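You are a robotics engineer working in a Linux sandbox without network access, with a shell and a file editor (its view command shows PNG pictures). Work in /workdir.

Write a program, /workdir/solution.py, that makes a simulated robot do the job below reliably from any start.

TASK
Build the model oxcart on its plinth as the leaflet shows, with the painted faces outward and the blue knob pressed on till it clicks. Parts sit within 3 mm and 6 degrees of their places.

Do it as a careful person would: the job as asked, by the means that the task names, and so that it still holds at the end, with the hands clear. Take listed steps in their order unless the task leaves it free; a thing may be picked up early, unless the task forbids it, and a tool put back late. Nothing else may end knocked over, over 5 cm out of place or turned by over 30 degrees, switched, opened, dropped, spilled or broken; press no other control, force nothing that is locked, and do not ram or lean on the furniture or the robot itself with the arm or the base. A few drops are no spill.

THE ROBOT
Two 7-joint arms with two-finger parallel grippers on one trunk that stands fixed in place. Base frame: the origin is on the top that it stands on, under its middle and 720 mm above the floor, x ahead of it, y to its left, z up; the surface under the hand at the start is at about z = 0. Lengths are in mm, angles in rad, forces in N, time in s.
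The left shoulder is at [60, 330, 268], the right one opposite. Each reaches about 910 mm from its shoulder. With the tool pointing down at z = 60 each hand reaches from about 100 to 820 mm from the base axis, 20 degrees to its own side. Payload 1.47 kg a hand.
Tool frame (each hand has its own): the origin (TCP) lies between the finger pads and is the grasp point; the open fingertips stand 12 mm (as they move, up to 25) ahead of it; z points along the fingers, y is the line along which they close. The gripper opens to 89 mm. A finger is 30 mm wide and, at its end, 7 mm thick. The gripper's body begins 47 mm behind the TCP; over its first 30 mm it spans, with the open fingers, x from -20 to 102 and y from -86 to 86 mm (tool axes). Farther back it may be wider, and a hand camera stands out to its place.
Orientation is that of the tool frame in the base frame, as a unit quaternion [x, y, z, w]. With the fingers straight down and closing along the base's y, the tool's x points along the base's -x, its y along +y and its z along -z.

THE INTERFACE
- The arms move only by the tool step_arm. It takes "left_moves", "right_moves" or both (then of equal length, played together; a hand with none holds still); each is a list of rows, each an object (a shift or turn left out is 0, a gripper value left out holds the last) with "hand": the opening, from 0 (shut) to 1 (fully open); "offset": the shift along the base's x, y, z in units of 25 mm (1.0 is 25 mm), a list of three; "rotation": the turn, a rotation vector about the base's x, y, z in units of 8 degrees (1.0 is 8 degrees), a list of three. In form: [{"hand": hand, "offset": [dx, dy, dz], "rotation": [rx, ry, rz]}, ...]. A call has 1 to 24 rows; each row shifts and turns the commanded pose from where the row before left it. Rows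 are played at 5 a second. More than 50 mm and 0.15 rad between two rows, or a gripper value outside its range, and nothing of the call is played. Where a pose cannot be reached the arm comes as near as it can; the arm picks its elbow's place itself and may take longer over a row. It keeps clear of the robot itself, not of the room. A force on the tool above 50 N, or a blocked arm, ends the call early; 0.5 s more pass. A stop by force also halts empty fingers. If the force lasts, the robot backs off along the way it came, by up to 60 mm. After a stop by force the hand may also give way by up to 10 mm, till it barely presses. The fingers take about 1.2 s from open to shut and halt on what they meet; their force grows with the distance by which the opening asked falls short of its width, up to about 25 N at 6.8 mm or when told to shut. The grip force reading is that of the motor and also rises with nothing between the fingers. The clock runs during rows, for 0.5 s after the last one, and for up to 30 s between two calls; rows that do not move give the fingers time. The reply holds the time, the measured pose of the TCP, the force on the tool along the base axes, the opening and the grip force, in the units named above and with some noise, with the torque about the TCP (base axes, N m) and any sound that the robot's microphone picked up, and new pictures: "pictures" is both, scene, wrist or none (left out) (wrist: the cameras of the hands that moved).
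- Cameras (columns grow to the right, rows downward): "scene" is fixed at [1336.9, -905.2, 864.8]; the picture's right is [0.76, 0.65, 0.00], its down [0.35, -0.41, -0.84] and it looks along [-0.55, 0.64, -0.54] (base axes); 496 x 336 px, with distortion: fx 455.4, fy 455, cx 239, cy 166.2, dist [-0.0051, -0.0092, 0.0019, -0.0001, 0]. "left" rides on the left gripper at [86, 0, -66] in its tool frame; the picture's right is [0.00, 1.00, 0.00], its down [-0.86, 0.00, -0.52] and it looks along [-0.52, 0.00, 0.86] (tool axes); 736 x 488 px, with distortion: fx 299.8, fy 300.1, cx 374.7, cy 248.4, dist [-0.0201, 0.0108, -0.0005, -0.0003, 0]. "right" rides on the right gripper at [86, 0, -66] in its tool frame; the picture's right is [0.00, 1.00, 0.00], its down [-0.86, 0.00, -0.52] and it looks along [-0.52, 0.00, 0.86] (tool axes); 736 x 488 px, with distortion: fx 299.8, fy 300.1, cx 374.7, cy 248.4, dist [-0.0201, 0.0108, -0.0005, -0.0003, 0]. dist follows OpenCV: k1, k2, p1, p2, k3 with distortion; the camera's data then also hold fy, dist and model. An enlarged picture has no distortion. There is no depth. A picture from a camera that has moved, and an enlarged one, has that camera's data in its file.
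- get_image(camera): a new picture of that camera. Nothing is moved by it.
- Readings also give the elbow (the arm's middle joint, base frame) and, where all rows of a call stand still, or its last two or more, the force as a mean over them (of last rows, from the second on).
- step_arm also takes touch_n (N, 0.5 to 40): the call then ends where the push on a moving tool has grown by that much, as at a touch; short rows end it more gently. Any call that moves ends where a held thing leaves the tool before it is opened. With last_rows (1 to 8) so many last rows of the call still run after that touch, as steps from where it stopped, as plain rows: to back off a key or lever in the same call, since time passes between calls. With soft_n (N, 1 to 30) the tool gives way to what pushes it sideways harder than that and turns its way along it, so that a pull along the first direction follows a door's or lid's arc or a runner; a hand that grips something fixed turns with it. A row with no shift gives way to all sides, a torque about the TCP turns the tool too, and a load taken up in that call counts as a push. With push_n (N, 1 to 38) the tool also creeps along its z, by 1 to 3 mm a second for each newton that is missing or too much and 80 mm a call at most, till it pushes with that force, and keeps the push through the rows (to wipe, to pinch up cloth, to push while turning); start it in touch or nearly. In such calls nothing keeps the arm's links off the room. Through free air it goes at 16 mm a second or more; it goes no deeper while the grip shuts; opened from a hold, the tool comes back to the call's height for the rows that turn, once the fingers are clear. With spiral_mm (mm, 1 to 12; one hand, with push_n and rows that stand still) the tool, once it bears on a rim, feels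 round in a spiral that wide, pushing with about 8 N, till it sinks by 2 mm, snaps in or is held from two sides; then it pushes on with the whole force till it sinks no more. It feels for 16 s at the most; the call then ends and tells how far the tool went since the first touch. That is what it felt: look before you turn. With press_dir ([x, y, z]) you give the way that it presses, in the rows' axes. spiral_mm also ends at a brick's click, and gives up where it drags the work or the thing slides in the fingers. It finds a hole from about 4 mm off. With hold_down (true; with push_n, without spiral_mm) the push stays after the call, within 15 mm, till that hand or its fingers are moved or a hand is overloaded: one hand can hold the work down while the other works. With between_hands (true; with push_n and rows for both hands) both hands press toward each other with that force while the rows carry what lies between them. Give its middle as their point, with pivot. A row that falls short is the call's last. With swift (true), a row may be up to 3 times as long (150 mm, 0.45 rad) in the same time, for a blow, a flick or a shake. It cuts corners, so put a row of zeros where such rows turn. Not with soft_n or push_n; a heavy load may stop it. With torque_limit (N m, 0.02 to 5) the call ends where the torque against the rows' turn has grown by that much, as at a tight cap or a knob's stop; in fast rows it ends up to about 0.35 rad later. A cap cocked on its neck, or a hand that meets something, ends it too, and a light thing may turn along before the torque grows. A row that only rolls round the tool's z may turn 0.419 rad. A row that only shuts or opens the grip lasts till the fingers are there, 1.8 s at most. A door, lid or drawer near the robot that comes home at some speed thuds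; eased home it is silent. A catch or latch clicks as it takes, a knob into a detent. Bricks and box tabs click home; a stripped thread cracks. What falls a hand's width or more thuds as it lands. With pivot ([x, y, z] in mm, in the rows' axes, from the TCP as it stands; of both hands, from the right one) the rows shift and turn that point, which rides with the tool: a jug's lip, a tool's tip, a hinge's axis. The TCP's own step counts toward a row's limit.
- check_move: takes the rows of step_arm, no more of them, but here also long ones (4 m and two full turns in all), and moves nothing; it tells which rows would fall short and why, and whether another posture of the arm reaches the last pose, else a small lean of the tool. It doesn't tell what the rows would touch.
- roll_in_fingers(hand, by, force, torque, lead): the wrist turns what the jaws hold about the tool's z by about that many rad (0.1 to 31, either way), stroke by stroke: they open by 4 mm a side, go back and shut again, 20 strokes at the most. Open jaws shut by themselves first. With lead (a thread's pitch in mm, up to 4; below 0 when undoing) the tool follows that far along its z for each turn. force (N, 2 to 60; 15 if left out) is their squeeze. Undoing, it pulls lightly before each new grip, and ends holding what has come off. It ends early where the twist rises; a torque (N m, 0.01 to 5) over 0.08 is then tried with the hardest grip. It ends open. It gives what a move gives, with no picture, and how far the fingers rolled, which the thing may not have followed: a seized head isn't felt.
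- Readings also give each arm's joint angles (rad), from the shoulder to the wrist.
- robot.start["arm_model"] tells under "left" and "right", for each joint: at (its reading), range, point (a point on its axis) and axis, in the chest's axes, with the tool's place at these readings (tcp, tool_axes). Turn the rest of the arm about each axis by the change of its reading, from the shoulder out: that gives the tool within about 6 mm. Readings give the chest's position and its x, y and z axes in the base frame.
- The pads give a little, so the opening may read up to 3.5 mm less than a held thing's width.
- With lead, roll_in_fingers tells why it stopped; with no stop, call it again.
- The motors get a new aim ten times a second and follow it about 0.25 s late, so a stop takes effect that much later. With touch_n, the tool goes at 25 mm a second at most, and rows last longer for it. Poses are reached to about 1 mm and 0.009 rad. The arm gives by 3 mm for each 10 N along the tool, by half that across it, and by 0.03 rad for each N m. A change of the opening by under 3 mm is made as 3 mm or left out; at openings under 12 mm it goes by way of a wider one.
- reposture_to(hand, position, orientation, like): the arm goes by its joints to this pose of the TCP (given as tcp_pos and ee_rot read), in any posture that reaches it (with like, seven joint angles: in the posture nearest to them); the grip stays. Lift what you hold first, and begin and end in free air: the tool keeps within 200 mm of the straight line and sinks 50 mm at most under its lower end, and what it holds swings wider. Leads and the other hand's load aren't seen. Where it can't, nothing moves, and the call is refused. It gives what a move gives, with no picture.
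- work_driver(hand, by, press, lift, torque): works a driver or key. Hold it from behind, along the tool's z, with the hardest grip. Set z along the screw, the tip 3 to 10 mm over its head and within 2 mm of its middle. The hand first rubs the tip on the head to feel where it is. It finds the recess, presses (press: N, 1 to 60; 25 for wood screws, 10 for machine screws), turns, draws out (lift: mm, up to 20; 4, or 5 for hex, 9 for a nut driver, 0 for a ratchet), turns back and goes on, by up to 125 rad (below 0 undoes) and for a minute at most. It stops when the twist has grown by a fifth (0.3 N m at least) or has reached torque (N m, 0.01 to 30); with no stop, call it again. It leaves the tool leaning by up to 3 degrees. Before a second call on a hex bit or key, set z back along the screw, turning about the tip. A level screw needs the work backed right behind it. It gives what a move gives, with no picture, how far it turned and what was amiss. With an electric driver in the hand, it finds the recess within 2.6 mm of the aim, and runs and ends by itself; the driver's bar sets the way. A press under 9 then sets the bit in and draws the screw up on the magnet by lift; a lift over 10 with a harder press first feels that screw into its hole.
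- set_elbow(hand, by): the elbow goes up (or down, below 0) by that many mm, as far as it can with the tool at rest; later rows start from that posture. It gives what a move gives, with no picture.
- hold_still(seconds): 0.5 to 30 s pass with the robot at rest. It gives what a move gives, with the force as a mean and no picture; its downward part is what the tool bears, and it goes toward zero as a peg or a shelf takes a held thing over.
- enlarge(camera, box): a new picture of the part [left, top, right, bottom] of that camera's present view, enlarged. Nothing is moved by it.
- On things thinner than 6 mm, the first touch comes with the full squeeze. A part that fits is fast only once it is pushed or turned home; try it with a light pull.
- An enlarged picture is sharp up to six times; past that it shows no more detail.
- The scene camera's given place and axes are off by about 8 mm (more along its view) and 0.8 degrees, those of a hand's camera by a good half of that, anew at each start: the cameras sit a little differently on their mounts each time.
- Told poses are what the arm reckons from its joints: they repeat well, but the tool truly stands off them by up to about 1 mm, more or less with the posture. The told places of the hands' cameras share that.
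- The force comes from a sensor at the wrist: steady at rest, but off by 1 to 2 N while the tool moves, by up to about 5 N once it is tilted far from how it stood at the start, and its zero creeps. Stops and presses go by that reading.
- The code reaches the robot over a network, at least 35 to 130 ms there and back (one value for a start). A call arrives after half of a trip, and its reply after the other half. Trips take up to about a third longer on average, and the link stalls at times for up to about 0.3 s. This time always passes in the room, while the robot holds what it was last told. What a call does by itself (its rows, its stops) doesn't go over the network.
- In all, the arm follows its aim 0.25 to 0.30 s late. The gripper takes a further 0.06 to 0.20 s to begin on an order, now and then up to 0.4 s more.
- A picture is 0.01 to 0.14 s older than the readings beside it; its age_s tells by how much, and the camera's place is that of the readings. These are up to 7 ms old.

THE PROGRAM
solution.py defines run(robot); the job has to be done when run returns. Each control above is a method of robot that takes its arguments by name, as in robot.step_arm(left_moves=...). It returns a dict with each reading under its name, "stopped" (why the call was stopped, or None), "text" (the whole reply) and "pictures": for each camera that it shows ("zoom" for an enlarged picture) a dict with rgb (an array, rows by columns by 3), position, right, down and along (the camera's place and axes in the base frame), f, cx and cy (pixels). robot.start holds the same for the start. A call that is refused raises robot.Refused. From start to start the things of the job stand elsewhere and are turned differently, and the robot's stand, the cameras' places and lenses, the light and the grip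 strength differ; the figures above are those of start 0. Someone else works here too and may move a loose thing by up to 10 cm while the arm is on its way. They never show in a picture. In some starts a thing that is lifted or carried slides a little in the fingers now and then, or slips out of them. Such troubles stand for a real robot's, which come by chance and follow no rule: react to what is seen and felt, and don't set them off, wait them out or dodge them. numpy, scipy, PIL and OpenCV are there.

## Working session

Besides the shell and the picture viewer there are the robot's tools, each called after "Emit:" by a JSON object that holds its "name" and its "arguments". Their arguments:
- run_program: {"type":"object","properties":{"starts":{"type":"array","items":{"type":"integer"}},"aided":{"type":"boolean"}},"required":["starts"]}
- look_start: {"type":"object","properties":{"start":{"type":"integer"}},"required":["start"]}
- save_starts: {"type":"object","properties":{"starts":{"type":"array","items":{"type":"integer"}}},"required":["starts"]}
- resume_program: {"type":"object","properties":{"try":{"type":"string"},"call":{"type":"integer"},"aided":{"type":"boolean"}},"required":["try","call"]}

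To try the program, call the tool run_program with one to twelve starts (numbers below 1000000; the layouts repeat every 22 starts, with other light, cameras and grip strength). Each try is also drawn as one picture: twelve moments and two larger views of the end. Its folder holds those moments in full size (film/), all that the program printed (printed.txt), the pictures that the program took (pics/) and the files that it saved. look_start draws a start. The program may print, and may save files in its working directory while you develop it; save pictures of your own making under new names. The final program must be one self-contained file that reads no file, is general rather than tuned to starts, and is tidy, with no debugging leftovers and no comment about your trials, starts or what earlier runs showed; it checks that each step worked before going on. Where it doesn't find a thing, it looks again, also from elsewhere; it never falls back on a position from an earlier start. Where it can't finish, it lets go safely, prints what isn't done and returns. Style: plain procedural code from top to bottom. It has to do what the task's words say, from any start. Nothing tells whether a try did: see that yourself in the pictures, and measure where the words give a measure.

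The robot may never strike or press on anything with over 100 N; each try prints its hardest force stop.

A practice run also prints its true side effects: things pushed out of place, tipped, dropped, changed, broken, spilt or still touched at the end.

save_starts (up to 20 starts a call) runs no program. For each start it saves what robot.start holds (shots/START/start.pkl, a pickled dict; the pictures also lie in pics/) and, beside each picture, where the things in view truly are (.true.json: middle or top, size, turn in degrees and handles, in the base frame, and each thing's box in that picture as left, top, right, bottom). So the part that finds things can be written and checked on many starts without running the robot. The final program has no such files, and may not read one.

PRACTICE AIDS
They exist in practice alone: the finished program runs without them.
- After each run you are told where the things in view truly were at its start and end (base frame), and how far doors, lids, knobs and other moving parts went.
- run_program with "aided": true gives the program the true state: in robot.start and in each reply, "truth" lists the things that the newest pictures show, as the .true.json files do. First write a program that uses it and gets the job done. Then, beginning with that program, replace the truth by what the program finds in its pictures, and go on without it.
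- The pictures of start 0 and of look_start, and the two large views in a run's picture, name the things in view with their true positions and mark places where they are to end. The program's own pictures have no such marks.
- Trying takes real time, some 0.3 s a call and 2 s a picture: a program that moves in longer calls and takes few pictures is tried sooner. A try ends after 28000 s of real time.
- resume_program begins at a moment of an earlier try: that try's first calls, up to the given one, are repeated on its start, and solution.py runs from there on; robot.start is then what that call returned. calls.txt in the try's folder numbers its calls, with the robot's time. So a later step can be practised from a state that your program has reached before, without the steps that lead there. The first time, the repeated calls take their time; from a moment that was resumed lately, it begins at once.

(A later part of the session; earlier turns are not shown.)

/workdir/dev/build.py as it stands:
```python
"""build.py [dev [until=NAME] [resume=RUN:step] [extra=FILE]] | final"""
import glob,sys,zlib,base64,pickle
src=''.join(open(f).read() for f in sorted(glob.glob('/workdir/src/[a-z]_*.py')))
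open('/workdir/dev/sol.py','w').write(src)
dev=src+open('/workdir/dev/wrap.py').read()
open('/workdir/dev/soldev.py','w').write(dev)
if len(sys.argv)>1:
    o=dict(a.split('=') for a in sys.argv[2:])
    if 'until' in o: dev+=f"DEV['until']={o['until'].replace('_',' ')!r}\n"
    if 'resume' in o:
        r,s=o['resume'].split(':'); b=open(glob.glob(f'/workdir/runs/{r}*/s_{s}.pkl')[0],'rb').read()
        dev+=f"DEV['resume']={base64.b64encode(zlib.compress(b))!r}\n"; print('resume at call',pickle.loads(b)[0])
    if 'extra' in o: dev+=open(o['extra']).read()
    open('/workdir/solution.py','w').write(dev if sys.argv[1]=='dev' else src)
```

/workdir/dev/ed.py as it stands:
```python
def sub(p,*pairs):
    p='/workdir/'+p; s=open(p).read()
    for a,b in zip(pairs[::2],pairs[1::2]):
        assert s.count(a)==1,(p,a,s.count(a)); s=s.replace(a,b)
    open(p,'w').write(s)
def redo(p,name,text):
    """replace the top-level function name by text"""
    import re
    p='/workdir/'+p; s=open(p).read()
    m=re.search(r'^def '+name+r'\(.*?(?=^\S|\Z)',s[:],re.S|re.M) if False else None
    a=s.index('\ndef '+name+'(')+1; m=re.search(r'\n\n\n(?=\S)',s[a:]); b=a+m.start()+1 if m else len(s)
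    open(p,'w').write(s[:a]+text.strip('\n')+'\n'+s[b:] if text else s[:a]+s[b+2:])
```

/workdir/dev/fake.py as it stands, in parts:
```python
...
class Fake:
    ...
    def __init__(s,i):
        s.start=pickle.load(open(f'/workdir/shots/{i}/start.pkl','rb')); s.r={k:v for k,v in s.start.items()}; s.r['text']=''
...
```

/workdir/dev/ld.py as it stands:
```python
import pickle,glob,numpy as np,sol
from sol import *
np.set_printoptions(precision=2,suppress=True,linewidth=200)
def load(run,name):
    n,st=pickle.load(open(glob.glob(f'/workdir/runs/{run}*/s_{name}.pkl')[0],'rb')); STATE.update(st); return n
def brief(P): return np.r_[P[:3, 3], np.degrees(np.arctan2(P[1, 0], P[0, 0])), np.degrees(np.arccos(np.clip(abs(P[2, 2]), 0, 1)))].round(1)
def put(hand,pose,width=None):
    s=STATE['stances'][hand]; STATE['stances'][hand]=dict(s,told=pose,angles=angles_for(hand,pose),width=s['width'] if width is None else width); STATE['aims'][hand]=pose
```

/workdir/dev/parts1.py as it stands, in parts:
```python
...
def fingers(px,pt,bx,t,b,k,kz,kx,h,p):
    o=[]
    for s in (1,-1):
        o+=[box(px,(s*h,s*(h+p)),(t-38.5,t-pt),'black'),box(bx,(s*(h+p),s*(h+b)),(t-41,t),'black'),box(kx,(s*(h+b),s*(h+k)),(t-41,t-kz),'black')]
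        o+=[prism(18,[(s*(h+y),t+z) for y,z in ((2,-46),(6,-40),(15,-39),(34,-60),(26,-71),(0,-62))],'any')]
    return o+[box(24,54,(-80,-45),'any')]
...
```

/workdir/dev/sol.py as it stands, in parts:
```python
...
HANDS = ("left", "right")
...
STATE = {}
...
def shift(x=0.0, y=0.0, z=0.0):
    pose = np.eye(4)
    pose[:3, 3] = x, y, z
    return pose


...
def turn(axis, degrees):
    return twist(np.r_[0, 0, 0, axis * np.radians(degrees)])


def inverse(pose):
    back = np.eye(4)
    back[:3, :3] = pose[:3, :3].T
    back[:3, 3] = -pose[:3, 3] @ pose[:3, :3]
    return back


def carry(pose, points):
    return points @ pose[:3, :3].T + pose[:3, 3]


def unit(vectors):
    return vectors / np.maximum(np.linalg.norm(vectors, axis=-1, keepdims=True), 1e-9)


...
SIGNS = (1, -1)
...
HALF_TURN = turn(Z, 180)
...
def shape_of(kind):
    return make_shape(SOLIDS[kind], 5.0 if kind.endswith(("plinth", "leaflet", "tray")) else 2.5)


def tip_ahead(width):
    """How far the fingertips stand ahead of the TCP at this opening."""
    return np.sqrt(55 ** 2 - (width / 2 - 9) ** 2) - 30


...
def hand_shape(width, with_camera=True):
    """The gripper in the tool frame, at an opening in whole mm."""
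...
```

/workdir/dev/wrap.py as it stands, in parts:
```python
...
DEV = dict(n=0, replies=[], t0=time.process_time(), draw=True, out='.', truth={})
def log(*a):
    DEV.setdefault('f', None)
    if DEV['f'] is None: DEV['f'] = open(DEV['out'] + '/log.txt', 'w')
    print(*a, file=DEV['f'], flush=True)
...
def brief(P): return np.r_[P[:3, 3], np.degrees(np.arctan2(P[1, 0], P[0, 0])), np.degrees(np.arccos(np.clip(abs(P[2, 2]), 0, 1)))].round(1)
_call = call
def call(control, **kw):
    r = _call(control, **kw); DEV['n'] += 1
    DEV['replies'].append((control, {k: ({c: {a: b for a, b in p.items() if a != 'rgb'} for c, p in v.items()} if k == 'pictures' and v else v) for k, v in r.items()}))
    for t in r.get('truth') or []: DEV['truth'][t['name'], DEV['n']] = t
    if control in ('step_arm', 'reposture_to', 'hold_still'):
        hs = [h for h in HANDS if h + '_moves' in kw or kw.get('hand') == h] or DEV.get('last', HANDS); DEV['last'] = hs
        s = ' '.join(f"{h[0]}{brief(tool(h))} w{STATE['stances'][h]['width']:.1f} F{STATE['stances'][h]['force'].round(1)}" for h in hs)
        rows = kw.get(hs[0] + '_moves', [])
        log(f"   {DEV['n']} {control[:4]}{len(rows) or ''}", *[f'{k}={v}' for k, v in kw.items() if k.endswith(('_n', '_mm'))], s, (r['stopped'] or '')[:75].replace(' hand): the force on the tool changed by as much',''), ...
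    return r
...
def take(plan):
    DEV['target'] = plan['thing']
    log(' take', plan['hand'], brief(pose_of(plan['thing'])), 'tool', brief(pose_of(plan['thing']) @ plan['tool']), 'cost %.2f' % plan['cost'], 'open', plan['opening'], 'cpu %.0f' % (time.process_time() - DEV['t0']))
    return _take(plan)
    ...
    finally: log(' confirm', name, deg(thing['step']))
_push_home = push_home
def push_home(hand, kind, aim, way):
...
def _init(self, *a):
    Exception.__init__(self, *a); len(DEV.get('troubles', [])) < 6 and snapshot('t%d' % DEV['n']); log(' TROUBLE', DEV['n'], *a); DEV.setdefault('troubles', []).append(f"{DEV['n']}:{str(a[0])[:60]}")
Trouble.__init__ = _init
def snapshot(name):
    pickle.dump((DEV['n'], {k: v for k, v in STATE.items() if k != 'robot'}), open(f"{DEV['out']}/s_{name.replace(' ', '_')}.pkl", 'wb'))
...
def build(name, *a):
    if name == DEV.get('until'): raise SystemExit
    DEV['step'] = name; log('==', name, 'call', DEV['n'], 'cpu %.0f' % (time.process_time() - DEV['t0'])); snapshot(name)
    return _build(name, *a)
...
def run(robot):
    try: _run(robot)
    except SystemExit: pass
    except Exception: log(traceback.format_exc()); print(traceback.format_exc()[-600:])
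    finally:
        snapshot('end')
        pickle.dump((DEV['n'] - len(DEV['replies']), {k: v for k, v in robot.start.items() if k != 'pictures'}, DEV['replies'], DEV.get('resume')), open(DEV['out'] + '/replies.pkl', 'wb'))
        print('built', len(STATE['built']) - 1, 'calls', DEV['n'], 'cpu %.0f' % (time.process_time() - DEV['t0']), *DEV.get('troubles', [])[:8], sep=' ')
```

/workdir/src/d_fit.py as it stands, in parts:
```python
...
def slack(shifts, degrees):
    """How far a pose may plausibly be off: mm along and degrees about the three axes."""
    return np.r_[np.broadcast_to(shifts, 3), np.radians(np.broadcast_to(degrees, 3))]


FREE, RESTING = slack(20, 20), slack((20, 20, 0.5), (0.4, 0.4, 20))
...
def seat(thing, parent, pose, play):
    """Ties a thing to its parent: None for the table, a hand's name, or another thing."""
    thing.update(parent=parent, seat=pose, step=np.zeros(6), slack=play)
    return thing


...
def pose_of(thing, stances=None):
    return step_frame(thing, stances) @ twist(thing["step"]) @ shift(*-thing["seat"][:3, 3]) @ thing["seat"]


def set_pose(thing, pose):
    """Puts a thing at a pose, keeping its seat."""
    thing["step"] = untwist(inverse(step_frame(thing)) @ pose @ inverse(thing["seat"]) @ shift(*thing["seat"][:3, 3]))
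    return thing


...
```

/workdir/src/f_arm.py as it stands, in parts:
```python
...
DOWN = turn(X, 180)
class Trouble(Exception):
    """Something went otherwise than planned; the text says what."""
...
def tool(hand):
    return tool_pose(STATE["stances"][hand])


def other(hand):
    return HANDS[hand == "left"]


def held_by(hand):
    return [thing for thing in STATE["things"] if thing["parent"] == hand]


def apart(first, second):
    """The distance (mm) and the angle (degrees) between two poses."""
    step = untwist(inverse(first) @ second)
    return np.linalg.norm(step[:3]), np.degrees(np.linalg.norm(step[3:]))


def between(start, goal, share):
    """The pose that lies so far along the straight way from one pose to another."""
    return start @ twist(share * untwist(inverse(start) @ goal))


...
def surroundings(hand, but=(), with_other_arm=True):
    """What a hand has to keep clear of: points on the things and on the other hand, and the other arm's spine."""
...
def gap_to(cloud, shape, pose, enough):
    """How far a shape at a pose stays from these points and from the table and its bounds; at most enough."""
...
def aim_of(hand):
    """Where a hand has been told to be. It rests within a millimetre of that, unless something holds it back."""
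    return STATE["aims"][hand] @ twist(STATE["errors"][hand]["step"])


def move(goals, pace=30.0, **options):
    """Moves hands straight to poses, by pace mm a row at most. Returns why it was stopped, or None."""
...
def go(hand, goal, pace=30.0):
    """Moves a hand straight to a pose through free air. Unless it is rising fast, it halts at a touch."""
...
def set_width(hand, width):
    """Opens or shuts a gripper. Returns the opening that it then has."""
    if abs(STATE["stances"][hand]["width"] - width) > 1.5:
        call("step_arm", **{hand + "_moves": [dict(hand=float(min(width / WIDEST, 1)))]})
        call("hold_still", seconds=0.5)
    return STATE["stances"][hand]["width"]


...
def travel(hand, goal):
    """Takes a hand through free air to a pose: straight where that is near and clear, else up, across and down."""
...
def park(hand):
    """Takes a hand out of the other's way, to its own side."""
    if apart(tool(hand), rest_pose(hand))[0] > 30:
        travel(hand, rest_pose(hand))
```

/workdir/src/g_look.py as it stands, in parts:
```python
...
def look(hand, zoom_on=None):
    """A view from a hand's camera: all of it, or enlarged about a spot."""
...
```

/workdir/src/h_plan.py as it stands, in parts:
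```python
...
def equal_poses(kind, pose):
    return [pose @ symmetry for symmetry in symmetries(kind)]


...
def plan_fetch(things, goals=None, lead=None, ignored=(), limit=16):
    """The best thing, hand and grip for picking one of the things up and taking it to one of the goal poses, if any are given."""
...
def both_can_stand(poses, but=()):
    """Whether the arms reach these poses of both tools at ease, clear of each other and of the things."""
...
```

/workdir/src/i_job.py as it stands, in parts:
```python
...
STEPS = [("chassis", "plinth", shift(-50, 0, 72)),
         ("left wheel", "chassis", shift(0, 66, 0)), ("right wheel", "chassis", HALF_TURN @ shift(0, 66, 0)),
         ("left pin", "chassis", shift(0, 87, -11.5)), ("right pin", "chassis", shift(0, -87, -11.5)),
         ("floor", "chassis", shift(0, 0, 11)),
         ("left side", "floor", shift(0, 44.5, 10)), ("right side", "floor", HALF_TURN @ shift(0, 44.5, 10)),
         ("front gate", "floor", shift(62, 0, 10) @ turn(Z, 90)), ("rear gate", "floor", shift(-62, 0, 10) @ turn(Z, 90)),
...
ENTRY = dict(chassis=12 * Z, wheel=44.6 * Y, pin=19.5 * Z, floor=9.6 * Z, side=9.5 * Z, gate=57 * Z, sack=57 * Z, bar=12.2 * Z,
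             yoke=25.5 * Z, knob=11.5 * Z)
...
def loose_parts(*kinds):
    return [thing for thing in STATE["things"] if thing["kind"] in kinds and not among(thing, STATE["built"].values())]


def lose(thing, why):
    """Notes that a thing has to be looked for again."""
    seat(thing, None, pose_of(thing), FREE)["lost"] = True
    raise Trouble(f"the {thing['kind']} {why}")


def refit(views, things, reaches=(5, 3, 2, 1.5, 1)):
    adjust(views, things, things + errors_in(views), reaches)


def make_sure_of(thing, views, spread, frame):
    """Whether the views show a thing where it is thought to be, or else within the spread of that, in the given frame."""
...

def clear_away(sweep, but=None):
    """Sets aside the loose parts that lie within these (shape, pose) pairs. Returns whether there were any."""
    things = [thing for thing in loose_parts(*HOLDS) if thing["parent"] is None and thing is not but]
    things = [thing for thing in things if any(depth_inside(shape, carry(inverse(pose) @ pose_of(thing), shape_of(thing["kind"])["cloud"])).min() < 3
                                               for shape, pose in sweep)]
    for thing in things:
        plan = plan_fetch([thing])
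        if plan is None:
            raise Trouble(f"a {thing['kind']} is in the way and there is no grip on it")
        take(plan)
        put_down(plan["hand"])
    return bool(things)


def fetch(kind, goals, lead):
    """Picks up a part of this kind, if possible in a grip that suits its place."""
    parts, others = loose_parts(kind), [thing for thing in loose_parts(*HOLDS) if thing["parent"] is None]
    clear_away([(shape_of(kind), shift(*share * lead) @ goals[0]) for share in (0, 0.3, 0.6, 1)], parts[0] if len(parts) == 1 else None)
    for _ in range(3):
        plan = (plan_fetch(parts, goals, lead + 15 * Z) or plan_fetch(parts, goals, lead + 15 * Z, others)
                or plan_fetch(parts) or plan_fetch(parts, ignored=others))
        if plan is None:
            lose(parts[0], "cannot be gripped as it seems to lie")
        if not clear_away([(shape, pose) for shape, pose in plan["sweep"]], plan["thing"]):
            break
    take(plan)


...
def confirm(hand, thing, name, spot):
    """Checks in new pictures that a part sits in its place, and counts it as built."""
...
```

```bash
cd /workdir/dev; cat > ../src/j_floor.py <<'E'


# ---------------------------------------------------------------- the floor, which is too wide for one hand

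FINGERTIP = DOWN @ shift(0, 0, -tip_ahead(0))


def floor_hands(pose, spare):
    """Both hands with shut fingers at the two ends of the floor, the left one at the end that lies ahead and to the left."""
    pose = max(equal_poses("floor", pose), key=lambda equal: equal[0, 0] + equal[1, 0])
    at_end = shift(83 + spare, 0, 5.3) @ turn(Y, 3) @ turn(Z, -90) @ FINGERTIP
    return dict(left=pose @ at_end, right=pose @ HALF_TURN @ at_end)


def see_floor(floor, views):
    """Fits the loose floor to these views."""
    seat(floor, None, pose_of(floor), slack((20, 20, 1), (1, 1, 20)))
    refit(views, [floor])
    if not make_sure_of(floor, views, slack((10, 3, 0.5), (0.5, 0.5, 3)), pose_of(floor)):
        lose(floor, "is not where it was")


def drag_floor(floor):
    """Draws the floor away from its tray's rim with a fingertip, to make room for a hand behind it."""
    hand, tray = "left", pose_of(next(thing for thing in STATE["things"] if thing["kind"] == "body_tray"))
    for attempt in range(5):
        in_tray = (inverse(tray) @ pose_of(floor))[:3, 3]
        if in_tray[0] > 21.5 or np.linalg.norm(in_tray - (0, 0, 16)) > 40:
            return
        way = shift(*(25.5 - in_tray[0]) * tray[:3, 0])
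        clear_away([(shape_of("floor"), way @ pose_of(floor))])
        press = tray @ shift(31 + max(in_tray[0], 0) * 0.8, in_tray[1], 26) @ turn(Z, -90) @ FINGERTIP
        park(other(hand))
        set_width(hand, 0)
        travel(hand, shift(0, 0, 45) @ press)
        see_floor(floor, [look(hand)])
        go(hand, shift(0, 0, 4) @ press, 12)
        move({hand: shift(0, 0, -4) @ press}, 1, touch_n=3)
        move({hand: shift(0, 0, -3 - attempt) @ aim_of(hand)})
        move({hand: way @ aim_of(hand)}, 3)
        go(hand, shift(0, 0, 48) @ aim_of(hand), 15)
        set_pose(floor, shift(*-2 * tray[:3, 0]) @ way @ pose_of(floor))
        see_floor(floor, [look(hand)])
    raise Trouble("the floor does not come away from the tray's rim")


def floor_forces(zero):
    """How hard the hands squeeze the floor, and how hard something under it pushes back."""
    call("hold_still", seconds=0.5)
    left, right = (STATE["stances"][hand]["force"] - zero[hand] for hand in HANDS)
    return (left - right) @ unit((tool("left") - tool("right"))[:3, 3]) / 2, (left + right)[2]


def squeeze_floor(floor):
    """Takes the floor between the backs of both hands' fingers. Returns the hands' force readings without it."""
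    clear_away([(hand_shape(0), pose) for spare in (0, 4) for pose in floor_hands(pose_of(floor), spare).values()], margin=1)
    park("left")
    for hand in ("right", "left"):
        set_width(hand, 0)
        travel(hand, shift(0, 0, 40) @ floor_hands(pose_of(floor), 2)[hand])
    see_floor(floor, [look(hand) for hand in HANDS])
    pose, goals = pose_of(floor), floor_hands(pose_of(floor), 2)
    move({hand: shift(0, 0, 16) @ goals[hand] for hand in HANDS}, 10, touch_n=12)
    move(goals, 2, touch_n=5)
    if max((tool(hand) - goals[hand])[2, 3] for hand in HANDS) > 2.5:
        move({hand: shift(0, 0, 40) @ goals[hand] for hand in HANDS}, 10)
        lose(floor, "leaves the fingers no room")
    call("hold_still", seconds=0.5)
    zero, along = {hand: STATE["stances"][hand]["force"] for hand in HANDS}, unit((goals["left"] - goals["right"])[:3, 3])
    for _ in range(8):
        missing = 13 - floor_forces(zero)[0]
        if missing < 2:
            break
        move({hand: shift(*-side * min(missing / 3.5, 2.5) * along) @ aim_of(hand) for hand, side in zip(HANDS, SIGNS)}, 1)
    pose = shift(*((tool("left") + tool("right"))[:3, 3] / 2 - pose[:3, 3]) @ along * along) @ pose
    seat(floor, "left", inverse(tool("left")) @ pose, slack((2, 1, 2), (1, 2, 1)))
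    return zero


def carry_floor(floor, goal, pace, zero):
    """Moves the floor to a pose between both hands. Returns how hard something pushes it up there."""
    start, aims = pose_of(floor), {hand: aim_of(hand) for hand in HANDS}
    pieces = int(apart(start, goal)[1] / 10) + 1
    for piece in range(1, pieces + 1):
        if move({hand: between(start, goal, piece / pieces) @ inverse(start) @ aims[hand] for hand in HANDS}, pace):
            break
    squeeze, support = floor_forces(zero)
    if squeeze < 4:
        raise Trouble("the floor slipped from between the hands")
    return support


def lower_floor(floor, chassis, place, zero):
    """Lowers the floor onto the chassis' pegs. Returns whether they entered its holes."""
    for attempt in range(6):
        nudge = shift(*STATE["dice"].normal(0, 0.25 * attempt, 2))
        for height in (16, 13, 13):
            views = [look(hand) for hand in HANDS]
            refit(views, list(STATE["built"].values()) + [floor])
            make_sure_of(floor, views, slack((1, 5, 3), (6, 1, 2)), pose_of(floor))
            carry_floor(floor, pose_of(chassis) @ place @ shift(0, 0, height) @ nudge, 8, zero)
        if all(carry_floor(floor, pose_of(chassis) @ place @ shift(0, 0, height) @ nudge, 2, zero) < 6 for height in (7, 4)):
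            carry_floor(floor, pose_of(chassis) @ place @ shift(0, 0, 0.5), 2, zero)
            return True
        carry_floor(floor, pose_of(chassis) @ place @ shift(0, 0, 16), 4, zero)
    return False


def lay_floor(name, chassis, place):
    """Sets the floor on the chassis, or back where it lay if it will not go on."""
    floor, laid = loose_parts("floor")[0], False
    drag_floor(floor)
    zero = squeeze_floor(floor)
    start = pose_of(floor)
    place = min(equal_poses("floor", place), key=lambda equal: apart(start, pose_of(chassis) @ equal)[1])
    way = [start, shift(0, 0, 20) @ start, shift(0, 0, 150 - start[2, 3]) @ start, pose_of(chassis) @ place @ shift(0, 0, 67)]
    try:
        for pose, pace in zip(way[1:], (5, 15, 15)):
            carry_floor(floor, pose, pace, zero)
        laid = lower_floor(floor, chassis, place, zero)
        for pose in [] if laid else way[::-1]:
            carry_floor(floor, pose, 8, zero)
    finally:
        pose, along = pose_of(floor), unit((tool("left") - tool("right"))[:3, 3])
        seat(floor, None, pose, FREE)["lost"] = not laid
        move({hand: shift(*side * 6 * along) @ tool(hand) for hand, side in zip(HANDS, SIGNS)}, 2)
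        move({hand: shift(0, 0, 70) @ aim_of(hand) for hand in HANDS}, 15)
    if not laid:
        raise Trouble("the floor does not go onto its pegs")
    confirm("left", set_pose(seat(floor, chassis, place, slack(3, 4)), pose), name, None)
E
cat > ../src/k_knob.py <<'E'


# ---------------------------------------------------------------- pressing the knob home

def plan_press(knob_top, bar_top):
    """Which hand presses the knob, and the poses of both: the other one leans on the tie bar next to it."""
    shut, options = hand_shape(0), []
    cloud = surroundings("left", (), False)["cloud"]
    for hand, lean, toward, heading, own in itertools.product(HANDS, (15, 25), range(0, 360, 45), range(0, 360, 90), range(0, 360, 90)):
        holding = bar_top @ turn(Z, toward) @ turn(Y, lean) @ turn(Z, heading) @ FINGERTIP
        options.append((lean + STATE["dice"].normal(0, 3), hand, {hand: knob_top @ turn(Z, own) @ FINGERTIP, other(hand): holding}))
    for _, hand, poses in sorted(options, key=lambda option: option[0]):
        beside = np.concatenate([carry(shift(0, 0, rise) @ poses[hand], shut["cloud"]) for rise in (-60, 0, 60)])
        if (gap_to(beside, shut, poses[other(hand)], 20) == 20 and gap_to(cloud, shut, shift(0, 0, 9) @ poses[other(hand)], 2) == 2
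                and all(both_can_stand({each: shift(0, 0, rise) @ poses[each] for each in HANDS}) for rise in (0, 45))):
            return hand, poses
    raise Trouble("the hands cannot both get at the cart")


def press_knob():
    """Presses on the knob, harder and harder till it clicks, while the other hand keeps the cart from tipping."""
    chassis, knob = pose_of(STATE["built"]["chassis"]), STATE["built"]["knob"]
    rise = (inverse(chassis) @ pose_of(knob))[2, 3]
    hand, poses = plan_press(chassis @ shift(176.1, 0, rise + 20.6), chassis @ shift(62, 0, 89.8))
    order = sorted(HANDS, key=lambda each: poses[each][0, 3])
    park(order[1])
    for each in order:
        set_width(each, 0)
        travel(each, shift(0, 0, 45) @ poses[each])
    for each, press in ((other(hand), 4), (hand, 0)):
        go(each, shift(0, 0, 12) @ poses[each], 12)
        move({each: shift(0, 0, -10) @ poses[each]}, 1.5, touch_n=3)
        move({each: shift(0, 0, -press) @ aim_of(each)}, 1)
    for _ in range(24):
        move({hand: shift(0, 0, -1.2) @ aim_of(hand)})
        call("hold_still", seconds=0.5)
        if STATE["stances"][hand]["force"][2] > 38:
            break
    for each in (hand, other(hand)):
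        go(each, shift(0, 0, 45) @ poses[each], 15)
E
python - <<'E'
from ed import *
sub('src/i_job.py','def clear_away(sweep, but=None):','def clear_away(sweep, but=None, margin=3):',
'''["cloud"])).min() < 3
''','''["cloud"])).min() < margin
''','clear_away([(shape, pose) for shape, pose in plan["sweep"]], plan["thing"])','clear_away(plan["sweep"], plan["thing"])')
sub('dev/wrap.py',"if 'sound' in l.lower() or 'heard' in l.lower()]","if any(w in l.lower() for w in ('sound', 'heard', 'click', 'thud', 'microph'))]",
"if control in ('step_arm', 'reposture_to', 'hold_still'):","if control in ('step_arm', 'reposture_to', 'hold_still'):",
"(r['stopped'] or '')[:75].replace(' hand): the force on the tool changed by as much','')","short(r['stopped'] or '')",
"_call = call\n","""def short(s): return 'TOUCH' if 'changed by as much' in s else s[:150]
_call = call
""",
"log(' TROUBLE', DEV['n'], *a)","log(' TROUBLE', DEV['n'], str(a[0])[:150])",
"""    log(' take', plan['hand'],""","""    log(' take', plan['thing']['kind'], 'HANDOVER' * ('meeting' in plan), plan['hand'],""",
"""_push_home = push_home""","""_put_down = put_down
def put_down(hand):
    log(' put_down', held_by(hand)[0]['kind']); DEV.setdefault('troubles', []).append(f"{DEV['n']}:put {held_by(hand)[0]['kind']}"); return _put_down(hand)
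_push_home = push_home""",
"""    if name == DEV.get('until'): raise SystemExit""","""    if name == DEV.get('until') or len(DEV.get('troubles', [])) > 25: raise SystemExit""",
"""    Exception.__init__(self, *a); len(DEV.get('troubles', [])) < 6 and snapshot('t%d' % DEV['n']); log(' TROUBLE', DEV['n'], str(a[0])[:150]); DEV.setdefault('troubles', []).append(f"{DEV['n']}:{str(a[0])[:60]}")""",
"""    Exception.__init__(self, *a); log(' TROUBLE', DEV['n'], str(a[0])[:150])
    if 'no clear way' in a[0] and 'go_and_see' in ''.join(traceback.format_stack()): return
    len(DEV.get('troubles', [])) < 8 and snapshot('t%d' % DEV['n']); DEV.setdefault('troubles', []).append(f"{DEV['n']}:{str(a[0])[4:40]}")""",
"[:8], sep","[:5], sep")
E
python build.py; cat > /tmp/a.py <<'E'
from ld import *
import time
load('019','front_sack')
for name,parent,place in STEPS[10:]:
    t0=time.process_time(); kind=name.split()[-1]; P=pose_of(STATE['built'][parent])@place
    plan=plan_fetch(loose_parts(kind),equal_poses(kind,P),P[:3,:3]@ENTRY[kind]+15*Z)
    print(name, plan and (plan['hand'],plan['cost'],brief(pose_of(plan['thing'])@plan['tool']),plan['tool'][:3,3],plan['opening']), time.process_time()-t0)
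    STATE['built'][name]=seat(plan['thing'],STATE['built'][parent],place,FREE)
ch=pose_of(STATE['built']['chassis'])
for i in range(3):
    t0=time.process_time();h,p=plan_press(ch@shift(176.1,0,50),ch@shift(62,0,89.8)); print(h,[(brief(v),v[:3,2]) for v in p.values()],time.process_time()-t0)
E
./py /tmp/a.py
```

```text
front sack ('left', np.float64(0.17086750693581113), array([453.7, 473.8,  81.2, -70. ,   0.5]), array([-0.  , -0.  , 81.72]), 47) 2.13104425
rear sack ('left', np.float64(0.2863302482701964), array([602.5, 420.6,  83.1, -33.1,  11.9]), array([-0.  , -0.  , 81.72]), 47) 0.05878185999999985
front bar ('left', np.float64(3.535354556257311), array([560.7, 211.3,  35.1,  90.2,   0.4]), array([ -0.  , -25.  ,  26.99]), 34) 7.627102447
rear bar ('left', np.float64(4.983243994693925), array([601.5, 211.5,  34.8,  90.2,   4. ]), array([ -0.  , -25.  ,  26.99]), 34) 4.361826798999999
yoke ('left', np.float64(1.3027598861740044), array([647.6, 186.8,  42.8,  90.3,   1.6]), array([ 0.  , -0.  , 35.98]), 33.4) 1.8120007199999986
knob ('right', np.float64(1.0683739102167493), array([ 483.4, -518.6,   29.5,   -2.6,    1.1]), array([-0.,  0., 30.]), 36.2) 1.060206859000001
left [(array([598.2, -23. , 145.7, -92. ,   0.2]), array([-0., -0., -1.])), (array([474.1, -18.7, 183.6, 178.1,  24.8]), array([ 0.42, -0.02, -0.91]))] 0.43133762999999803
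right [(array([598.2, -23. , 145.7, -92. ,   0.2]), array([-0., -0., -1.])), (array([477.3, -11.6, 183.6,  43. ,  24.9]), array([ 0.29, -0.31, -0.91]))] 0.3195693300000002
right [(array([598.2, -23. , 145.7,  88. ,   0.2]), array([-0., -0., -1.])), (array([477.3, -11.6, 183.6,  43. ,  24.9]), array([ 0.29, -0.31, -0.91]))] 0.30239337000000077
```

```bash
cd /workdir/dev; python build.py dev
```

```text
(no output)
```

Emit:
{"name": "run_program", "arguments": {"starts": [1,3,4]}}

```text
start 1: the program ran to its end; ended at 1752 s after 1021 calls; force stops 0; side effects: none; picture: runs/020_start1/film.png
truly, at the start (base frame, mm): dark plinth middle [490.0, -78.0, 37.0], turned 92.0 degrees; red chassis middle [477.0, -354.0, 40.0], turned 86.0 degrees; painted wheel middle [493.0, -441.0, 63.0], turned 176.0 degrees; brass linchpin middle [652.0, -228.0, 29.0], turned -172.0 degrees; painted wheel middle [505.0, -270.0, 63.0], turned -4.0 degrees; brass linchpin middle [654.0, -14.0, 21.0], turned -42.0 degrees; cart floor middle [437.0, 130.0, 21.0], turned 90.0 degrees; painted cart side middle [440.0, 238.0, 50.0], turned -90.0 degrees; painted cart side middle [440.0, 282.0, 50.0], turned 90.0 degrees; painted end gate middle [405.0, 333.0, 37.0], turned 180.0 degrees; painted end gate middle [505.0, 333.0, 37.0], turned 180.0 degrees; little coffee sack middle [257.0, 363.0, 37.0], turned 76.0 degrees; little coffee sack middle [451.0, 398.0, 37.0], turned -169.0 degrees; yellow tie bar middle [321.0, 264.0, 6.0], turned 82.0 degrees; yellow tie bar middle [670.0, 411.0, 6.0], turned -69.0 degrees; green yoke middle [652.0, 184.0, 20.0], turned -93.0 degrees
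truly, at the end (base frame, mm): dark plinth middle [490.0, -78.0, 37.0], turned 92.0 degrees; red chassis middle [529.0, -77.0, 85.0], turned 91.0 degrees; painted wheel middle [439.0, -13.0, 71.0], turned 1.0 degrees; brass linchpin middle [439.0, 7.0, 80.0], turned -134.0 degrees; cart floor middle [441.0, -80.0, 88.0], turned 91.0 degrees; painted cart side middle [441.0, -38.0, 123.0], turned 91.0 degrees; painted cart side middle [443.0, -122.0, 123.0], turned -89.0 degrees; painted end gate middle [379.0, -81.0, 122.0], turned -89.0 degrees; painted end gate middle [504.0, -79.0, 122.0], turned 91.0 degrees; little coffee sack middle [414.0, -80.0, 130.0], turned 114.0 degrees; little coffee sack middle [469.0, -79.0, 130.0], turned -45.0 degrees; yellow tie bar middle [503.0, -78.0, 157.0], turned -88.0 degrees; yellow tie bar middle [379.0, -81.0, 157.0], turned -88.0 degrees; green yoke middle [270.0, 439.0, 12.0], turned 0.0 degrees; blue knob middle [666.0, -68.0, 11.0], turned -159.0 degrees; corn mill crank middle [490.0, 629.0, 185.0], turned to -0.0 degrees (shut 0.0, open 360.0)
truly, parts that move: corn mill crank turns from 0 (shut) to 360 (open) degrees: -0 at the start, -0 to -0 on the way, -0 at the end
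Not done: the yoke did not come between the fingers
built 14 calls 1021 cpu 247 432:front gate does not sit in its place 446:put gate 640:bar cannot be gripped as it seems to 760:put yoke 768:yoke does not go into its place

start 3: the program ran to its end; ended at 515 s after 271 calls; force stops 0; side effects: none; picture: runs/020_start3/film.png
truly, at the start (base frame, mm): dark plinth middle [512.0, -65.0, 37.0], turned -90.0 degrees; red chassis middle [465.0, -330.0, 40.0], turned 91.0 degrees; painted wheel middle [488.0, -415.0, 63.0], turned -179.0 degrees; brass linchpin middle [632.0, -518.0, 21.0], turned -53.0 degrees; painted wheel middle [486.0, -244.0, 63.0], turned 1.0 degrees; brass linchpin middle [576.0, -463.0, 29.0], turned -163.0 degrees; cart floor middle [428.0, 123.0, 21.0], turned 89.0 degrees; painted cart side middle [433.0, 231.0, 50.0], turned -91.0 degrees; painted cart side middle [434.0, 275.0, 50.0], turned 89.0 degrees; painted end gate middle [400.0, 327.0, 37.0], turned 179.0 degrees; painted end gate middle [500.0, 325.0, 37.0], turned 179.0 degrees; little coffee sack middle [644.0, 234.0, 45.0], turned 177.0 degrees; little coffee sack middle [666.0, 382.0, 37.0], turned -29.0 degrees; yellow tie bar middle [542.0, 146.0, 14.0], turned 89.0 degrees; yellow tie bar middle [584.0, 145.0, 14.0], turned 89.0 degrees; green yoke middle [497.0, 432.0, 12.0], turned -11.0 degrees
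truly, at the end (base frame, mm): dark plinth middle [512.0, -65.0, 37.0], turned -90.0 degrees; red chassis middle [473.0, -63.0, 85.0], turned -91.0 degrees; painted wheel middle [561.0, -131.0, 71.0], turned 179.0 degrees; brass linchpin middle [564.0, 22.0, 80.0], turned 110.0 degrees; painted wheel middle [563.0, 2.0, 71.0], turned -1.0 degrees; brass linchpin middle [561.0, -152.0, 80.0], turned 155.0 degrees; cart floor middle [453.0, 122.0, 21.0], turned 88.0 degrees; painted cart side middle [433.0, 231.0, 50.0], turned -91.0 degrees; painted cart side middle [434.0, 275.0, 50.0], turned 89.0 degrees; painted end gate middle [400.0, 327.0, 37.0], turned 179.0 degrees; painted end gate middle [500.0, 325.0, 37.0], turned 179.0 degrees; little coffee sack middle [644.0, 234.0, 45.0], turned 177.0 degrees; little coffee sack middle [666.0, 382.0, 37.0], turned -29.0 degrees; yellow tie bar middle [542.0, 146.0, 14.0], turned 89.0 degrees; yellow tie bar middle [584.0, 145.0, 14.0], turned 89.0 degrees; green yoke middle [497.0, 432.0, 12.0], turned -11.0 degrees
Not done: a bar is in the way and there is no grip on it
built 5 calls 271 cpu 163 260:r is in the way and there is no grip 261:r is in the way and there is no grip 262:r is in the way and there is no grip 263:r is in the way and there is no grip 264:r is in the way and there is no grip

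start 4: the program ran to its end; ended at 2433 s after 1465 calls; force stops 0; side effects: cart pin1 on the floor; picture: runs/020_start4/film.png
truly, at the start (base frame, mm): dark plinth middle [490.0, -15.0, 37.0], turned 90.0 degrees; red chassis middle [485.0, -271.0, 40.0], turned 90.0 degrees; painted wheel middle [507.0, -356.0, 63.0], turned 180.0 degrees; brass linchpin middle [620.0, -469.0, 21.0], turned -67.0 degrees; painted wheel middle [508.0, -185.0, 63.0], turned 0.0 degrees; brass linchpin middle [702.0, -374.0, 21.0], turned -11.0 degrees; cart floor middle [437.0, 180.0, 21.0], turned 90.0 degrees; painted cart side middle [440.0, 288.0, 50.0], turned -90.0 degrees; painted cart side middle [440.0, 332.0, 50.0], turned 90.0 degrees; painted end gate middle [405.0, 383.0, 37.0], turned -180.0 degrees; painted end gate middle [505.0, 383.0, 37.0], turned -180.0 degrees; little coffee sack middle [534.0, 457.0, 37.0], turned 92.0 degrees; little coffee sack middle [302.0, 448.0, 37.0], turned 171.0 degrees; yellow tie bar middle [682.0, 161.0, 6.0], turned 91.0 degrees; yellow tie bar middle [325.0, 86.0, 6.0], turned 82.0 degrees; green yoke middle [689.0, 339.0, 12.0], turned 100.0 degrees
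truly, at the end (base frame, mm): dark plinth middle [490.0, -15.0, 37.0], turned 90.0 degrees; red chassis middle [529.0, -15.0, 85.0], turned 90.0 degrees; painted wheel middle [441.0, 51.0, 71.0], turned 0.0 degrees; brass linchpin middle [737.0, 310.0, -713.0], turned -158.0 degrees; painted wheel middle [440.0, -81.0, 71.0], turned 179.0 degrees; brass linchpin middle [485.0, -93.0, 23.0], turned -161.0 degrees; cart floor middle [437.0, 180.0, 21.0], turned 90.0 degrees; painted cart side middle [440.0, 288.0, 50.0], turned -90.0 degrees; painted cart side middle [440.0, 332.0, 50.0], turned 90.0 degrees; painted end gate middle [405.0, 383.0, 37.0], turned -180.0 degrees; painted end gate middle [505.0, 383.0, 37.0], turned -180.0 degrees; little coffee sack middle [534.0, 457.0, 37.0], turned 92.0 degrees; little coffee sack middle [302.0, 448.0, 37.0], turned 171.0 degrees; yellow tie bar middle [682.0, 161.0, 6.0], turned 91.0 degrees; yellow tie bar middle [325.0, 86.0, 6.0], turned 82.0 degrees; green yoke middle [689.0, 339.0, 12.0], turned 100.0 degrees
Not done: a pin is nowhere to be seen
built 3 calls 1464 cpu 328 67:sture_to was refused (it found no wa 178:right arm was stopped (right hand):  179:pin slipped out of the fingers 352:n is nowhere to be seen 527:n is nowhere to be seen
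```

```bash
cd /workdir; for d in runs/020*; do echo $d; cut -c1-150 $d/log.txt | grep -E 'TROUBLE|put_down|HANDOVER|sound|after|Error' | awk '!/after/ || $NF>1.2' | head -24; done
```

```text
runs/020_start1
 TROUBLE 66 there is no clear way for the left hand
 TROUBLE 178 there is no clear way for the left hand
 TROUBLE 432 the front gate does not sit in its place
 put_down gate
 TROUBLE 506 there is no clear way for the right hand
 TROUBLE 640 the bar cannot be gripped as it seems to lie
  after [ -0.5   0.  -24.1   0.1   0.1  -0.1] left 24.1
  after [ -0.4   0.  -24.3   0.1   0.3  -0. ] left 24.3
  after [  0.1  -0.2 -25.5  -0.1   0.1  -0. ] left 25.5
  after [ -0.2   0.4 -24.9   0.3   0.   -0.1] left 24.9
  after [  0.5   0.2 -25.    0.1  -0.1  -0. ] left 25.0
  after [ -0.3  -0.  -25.    0.2  -0.1  -0.1] left 25.0
 put_down yoke
 TROUBLE 768 the yoke does not go into its place
 TROUBLE 791 the yoke did not come between the fingers
 TROUBLE 814 the yoke did not come between the fingers
 TROUBLE 837 the yoke did not come between the fingers
 TROUBLE 860 the yoke did not come between the fingers
 TROUBLE 883 the yoke did not come between the fingers
 TROUBLE 906 the yoke did not come between the fingers
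 TROUBLE 929 the yoke did not come between the fingers
 TROUBLE 952 the yoke did not come between the fingers
 TROUBLE 975 the yoke did not come between the fingers
 TROUBLE 998 the yoke did not come between the fingers
runs/020_start3
 TROUBLE 260 a bar is in the way and there is no grip on it
 TROUBLE 261 a bar is in the way and there is no grip on it
 TROUBLE 262 a bar is in the way and there is no grip on it
 TROUBLE 263 a bar is in the way and there is no grip on it
 TROUBLE 264 a bar is in the way and there is no grip on it
 TROUBLE 265 a bar is in the way and there is no grip on it
 TROUBLE 266 a bar is in the way and there is no grip on it
 TROUBLE 267 a bar is in the way and there is no grip on it
 TROUBLE 268 a bar is in the way and there is no grip on it
 TROUBLE 269 a bar is in the way and there is no grip on it
 TROUBLE 270 a bar is in the way and there is no grip on it
 TROUBLE 271 a bar is in the way and there is no grip on it
runs/020_start4
 TROUBLE 67 reposture_to was refused (it found no way there; nothing moved)
 TROUBLE 178 the right arm was stopped (right hand): the held thing left the tool; the commanded pose is now the measured one
 TROUBLE 179 the pin slipped out of the fingers
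 TROUBLE 352 a pin is nowhere to be seen
 TROUBLE 527 a pin is nowhere to be seen
 TROUBLE 703 a pin is nowhere to be seen
 TROUBLE 810 the right arm was stopped (right hand): the held thing left the tool; the commanded pose is now the measured one
 TROUBLE 811 the pin slipped out of the fingers
 TROUBLE 838 the pin is not where it was
 TROUBLE 990 a pin is nowhere to be seen
 TROUBLE 1094 there is no clear way for the left hand
 TROUBLE 1094 there is no clear way for the left hand
 TROUBLE 1094 there is no clear way for the left hand
 TROUBLE 1094 there is no clear way for the left hand
 TROUBLE 1094 there is no clear way for the left hand
 TROUBLE 1161 a pin is nowhere to be seen
 TROUBLE 1323 a pin is nowhere to be seen
 TROUBLE 1464 a pin is nowhere to be seen
```

```bash
cd /workdir; grep -v ' hold ' runs/020_start4/log.txt | awk '($1>=166 && $1<=182) || ($1>=798 && $1<=812) || /take pin|== /' | cut -c1-190; grep -n search runs/020_start4/log.txt | sed -n '13,60p' | cut -c1-150 | head -30
```

```text
== chassis call 50 cpu 82
== left wheel call 89 cpu 85
== right wheel call 127 cpu 87
== left pin call 164 cpu 89
 take pin  right [ 620.6 -469.8    0.3  -10.8    0.6] tool [ 621.3 -481.1   48.9   94.2   14.4] cost 2.38 open 30.8 cpu 96
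   166 repo r[ 622.5 -494.8  123.9   94.    14.5] w60.3 F[-0.7 -0.1  0.1] 
   167 step1 touch_n=12 r[ 622.2 -494.4  102.3   94.    14.3] w60.3 F[-0.6 -0.2  0.7] 
   170 step1 r[ 622.2 -494.5  102.5   94.    14.3] w30.4 F[-0.7  0.   0.8] 
   172 step3 touch_n=12 r[ 621.1 -486.4   78.4   94.    12.8] w30.4 F[-0.5  0.   0.7] 
   173 step11 touch_n=6 r[ 620.9 -480.    48.7   94.    12.7] w30.4 F[-0.8  0.1  0.4] 
   174 step1 r[ 620.9 -480.    48.8   94.    12.7] w12.7 F[-0.6 -0.   0.6] 
   176 step7 touch_n=12 r[ 620.5 -479.3   88.8   94.    12.7] w12.7 F[-0.6 -0.1  0.3] 
   177 step4 r[ 619.8 -479.1  198.5   94.    12.8] w12.7 F[-0.5 -0.1  0. ] 
   178 repo r[ 578.2 -100.6  194.3  -18.6   13.9] w0.0 F[-2.3  1.9 -0.2] stopped (right hand): the held thing left the tool; the commanded pose is now the measured one heard: thud
   181 step1 r[ 579.  -104.7  194.6  -18.9   14.1] w88.9 F[-0.5 -0.2  0.4] 
 take pin  right [ 702.8 -374.5    0.5    5.9    0.6] tool [ 706.6 -385.2   49.1  -69.1   14.4] cost 2.42 open 30.8 cpu 199
   798 repo r[ 711.1 -398.2  123.8  -69.3   14.3] w60.1 F[ 0.  -0.5 -0.4] 
   799 step1 touch_n=12 r[ 711.2 -398.3  102.   -69.1   14.3] w60.1 F[-0.1 -0.5 -0.3] 
   802 step1 r[ 711.1 -398.3  102.3  -69.1   14.3] w30.7 F[-0.3 -0.5 -0.1] 
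   804 step3 touch_n=12 r[ 709.6 -391.9   77.   -69.1   15.7] w30.7 F[-0.4 -0.7  0. ] 
   805 step10 touch_n=6 r[ 707.4 -383.7   48.4  -69.2   15.6] w30.7 F[-0.3 -0.5  0.2] 
   806 step1 r[ 707.1 -383.5   47.5  -69.2   15.6] w12.7 F[-0.3 -0.6 -0.1] 
   808 step7 touch_n=12 r[ 707.  -383.6   87.7  -69.2   15.6] w12.7 F[-0.4 -0.4 -0.4] 
   809 step4 r[ 707.3 -383.7  197.8  -69.2   15.6] w12.5 F[-0.1 -0.3 -0.3] 
   810 repo r[569.  -25.  196.   35.4  15.2] w0.0 F[-5.2  7.6  1. ] stopped (right hand): the held thing left the tool; the commanded pose is now the measured one heard: thud
 take pin  right [ 592.9  -23.9   22.1 -169.4   89.4] tool [597.5 -54.3  42.4 -79.2   3.2] cost 2.44 open 30.8 cpu 231
197: search pin 3 0.10[592. -24.  21.  13.  90.] 0.09[591. -24.  21.  13.  90.] -0.08[ 628.  -38.    6. -101.   90.] cpu 98
206: search pin 3 0.18[ 593.  -24.   21. -170.   87.] 0.15[593. -24.  22.  10.  90.] 0.10[598. -58.  34.  86.  22.] cpu 100
207: search pin 3 0.09[600. -59.  30.  70.  36.] 0.08[603. -53.  36.  50.  29.] 0.08[ 604.  -45.   30. -132.   29.] cpu 102
216: search pin 3 0.21[603. -66.  -1. 110.  34.] 0.14[593. -24.  21.   9.  90.] 0.10[598. -58.  30. 107.  20.] cpu 104
251: search pin 16 0.06[389. 444.  -0. 136.   1.] 0.06[389. 444.  -0. -15.   1.] 0.06[ 388.  444.   -0. -129.    1.] cpu 108
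259: search pin 3 -0.05[400. 454.  36. -79.  40.] -0.05[434. 448. -10. 162.  38.] -0.06[428. 443.  -2. 116.  40.] cpu 110
266: search pin 3 -0.08[475. 405. 186.  72.  77.] -0.08[450. 414. 183. 116.  85.] -0.08[481. 439. 174.  -5.  75.] cpu 111
267: search pin 16 0.10[700. 565. 170.  60.  79.] 0.10[700. 565. 170. 113.  79.] 0.08[702. 562. 170.  97.  80.] cpu 116
274: search pin 3 0.05[656. 546.  38.  36.  15.] 0.04[658. 546.  36. 112.  18.] 0.04[ 657.  546.   38. -178.   17.] cpu 118
311: search pin 16 -0.03[400. 444.  16.  33.  47.] -0.04[398. 442.  22. 152.  41.] -0.04[ 401.  440.   25. -179.   46.] cpu 124
318: search pin 3 -0.05[430. 448. -13. 126.  46.] -0.06[402. 467.  22. -44.  32.] -0.06[401. 465.  12. -34.  34.] cpu 126
328: search pin 3 0.19[592. -23.  21.  11.  89.] 0.18[592. -23.  21.  11.  89.] 0.18[592. -23.  21.  11.  89.] cpu 127
337: search pin 3 0.20[589. -44. -12. 155.  22.] 0.20[ 592.  -23.   22. -149.   88.] 0.20[593. -24.  22.  10.  90.] cpu 130
338: search pin 3 0.22[598.  62. 106. 179.  11.] 0.21[ 596.   58.  105. -144.   10.] 0.10[609.  59. 145.  16.  33.] cpu 131
346: search pin 3 cpu 131
380: search pin 16 0.19[592. -24.  21.  13.  89.] 0.10[ 601.  -80.   21. -173.   90.] 0.06[389. 447.  -0. -82.   1.] cpu 136
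389: search pin 3 0.17[593. -24.  21.  10.  89.] 0.17[593. -24.  21.  10.  89.] 0.16[593. -24.  21.  10.  90.] cpu 138
397: search pin 3 -0.03[359. 458.  26.  66.  52.] -0.06[ 360.  471.   12. -133.   40.] -0.06[327. 465. -24. 161.  43.] cpu 140
398: search pin 16 0.10[703. 566. 168. -85.  77.] 0.08[704. 565. 168.  98.  79.] 0.07[706. 569. 168.  95.  78.] cpu 145
405: search pin 3 0.08[ 626.  544.   -0. -163.    1.] 0.08[ 628.  543.   -0. -137.    1.] 0.07[626. 544.  -0.  62.   1.] cpu 147
442: search pin 16 0.02[396. 447.  14. -24.  46.] -0.00[397. 445.  21.  85.  42.] -0.00[397. 446.  22.  36.  40.] cpu 153
452: search pin 3 -0.05[410. 462.  22. -64.  52.] -0.05[412. 462.  23. -70.  51.] -0.05[ 404.  460.    7. -100.   84.] cpu 155
462: search pin 3 0.19[592. -24.  21.  11.  89.] 0.18[592. -24.  21.  11.  89.] 0.18[592. -24.  21.  11.  89.] cpu 156
471: search pin 3 0.16[593. -24.  22.  10.  90.] 0.16[592. -24.  22.  11.  90.] 0.14[596. -68.  -0. 129.  37.] cpu 158
472: search pin 3 0.21[ 596.   55.  104. -148.   15.] 0.17[601.  47. 107. 164.   8.] 0.07[606.  48. 148. -39.  12.] cpu 159
480: search pin 3 0.00[575.  16.  14.  64.   0.] 0.00[564.  16.  14.  99.   0.] -0.07[546.  19. 153. 178.  53.] cpu 160
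514: search pin 16 0.06[389. 446.  -0. 178.   1.] 0.06[388. 447.  -0. -64.   1.] 0.05[388. 446.  -0.  41.   0.] cpu 163
522: search pin 3 -0.04[ 428.  452.   -8. -178.   37.] -0.05[427. 448.  -6. 168.  38.] -0.05[401. 457.  36. -86.  36.] cpu 165
523: search pin 16 0.27[597. -54.  21. -11.   6.] 0.25[ 601.  -56.   17. -164.   61.] 0.10[667. 570. 181.  96.  67.] cpu 171
535: search pin 3 0.11[ 596.  -55.   23. -109.   36.] 0.08[596. -55.  24. -17.  23.] 0.07[595. -50.  26.  85.  32.] cpu 173
```

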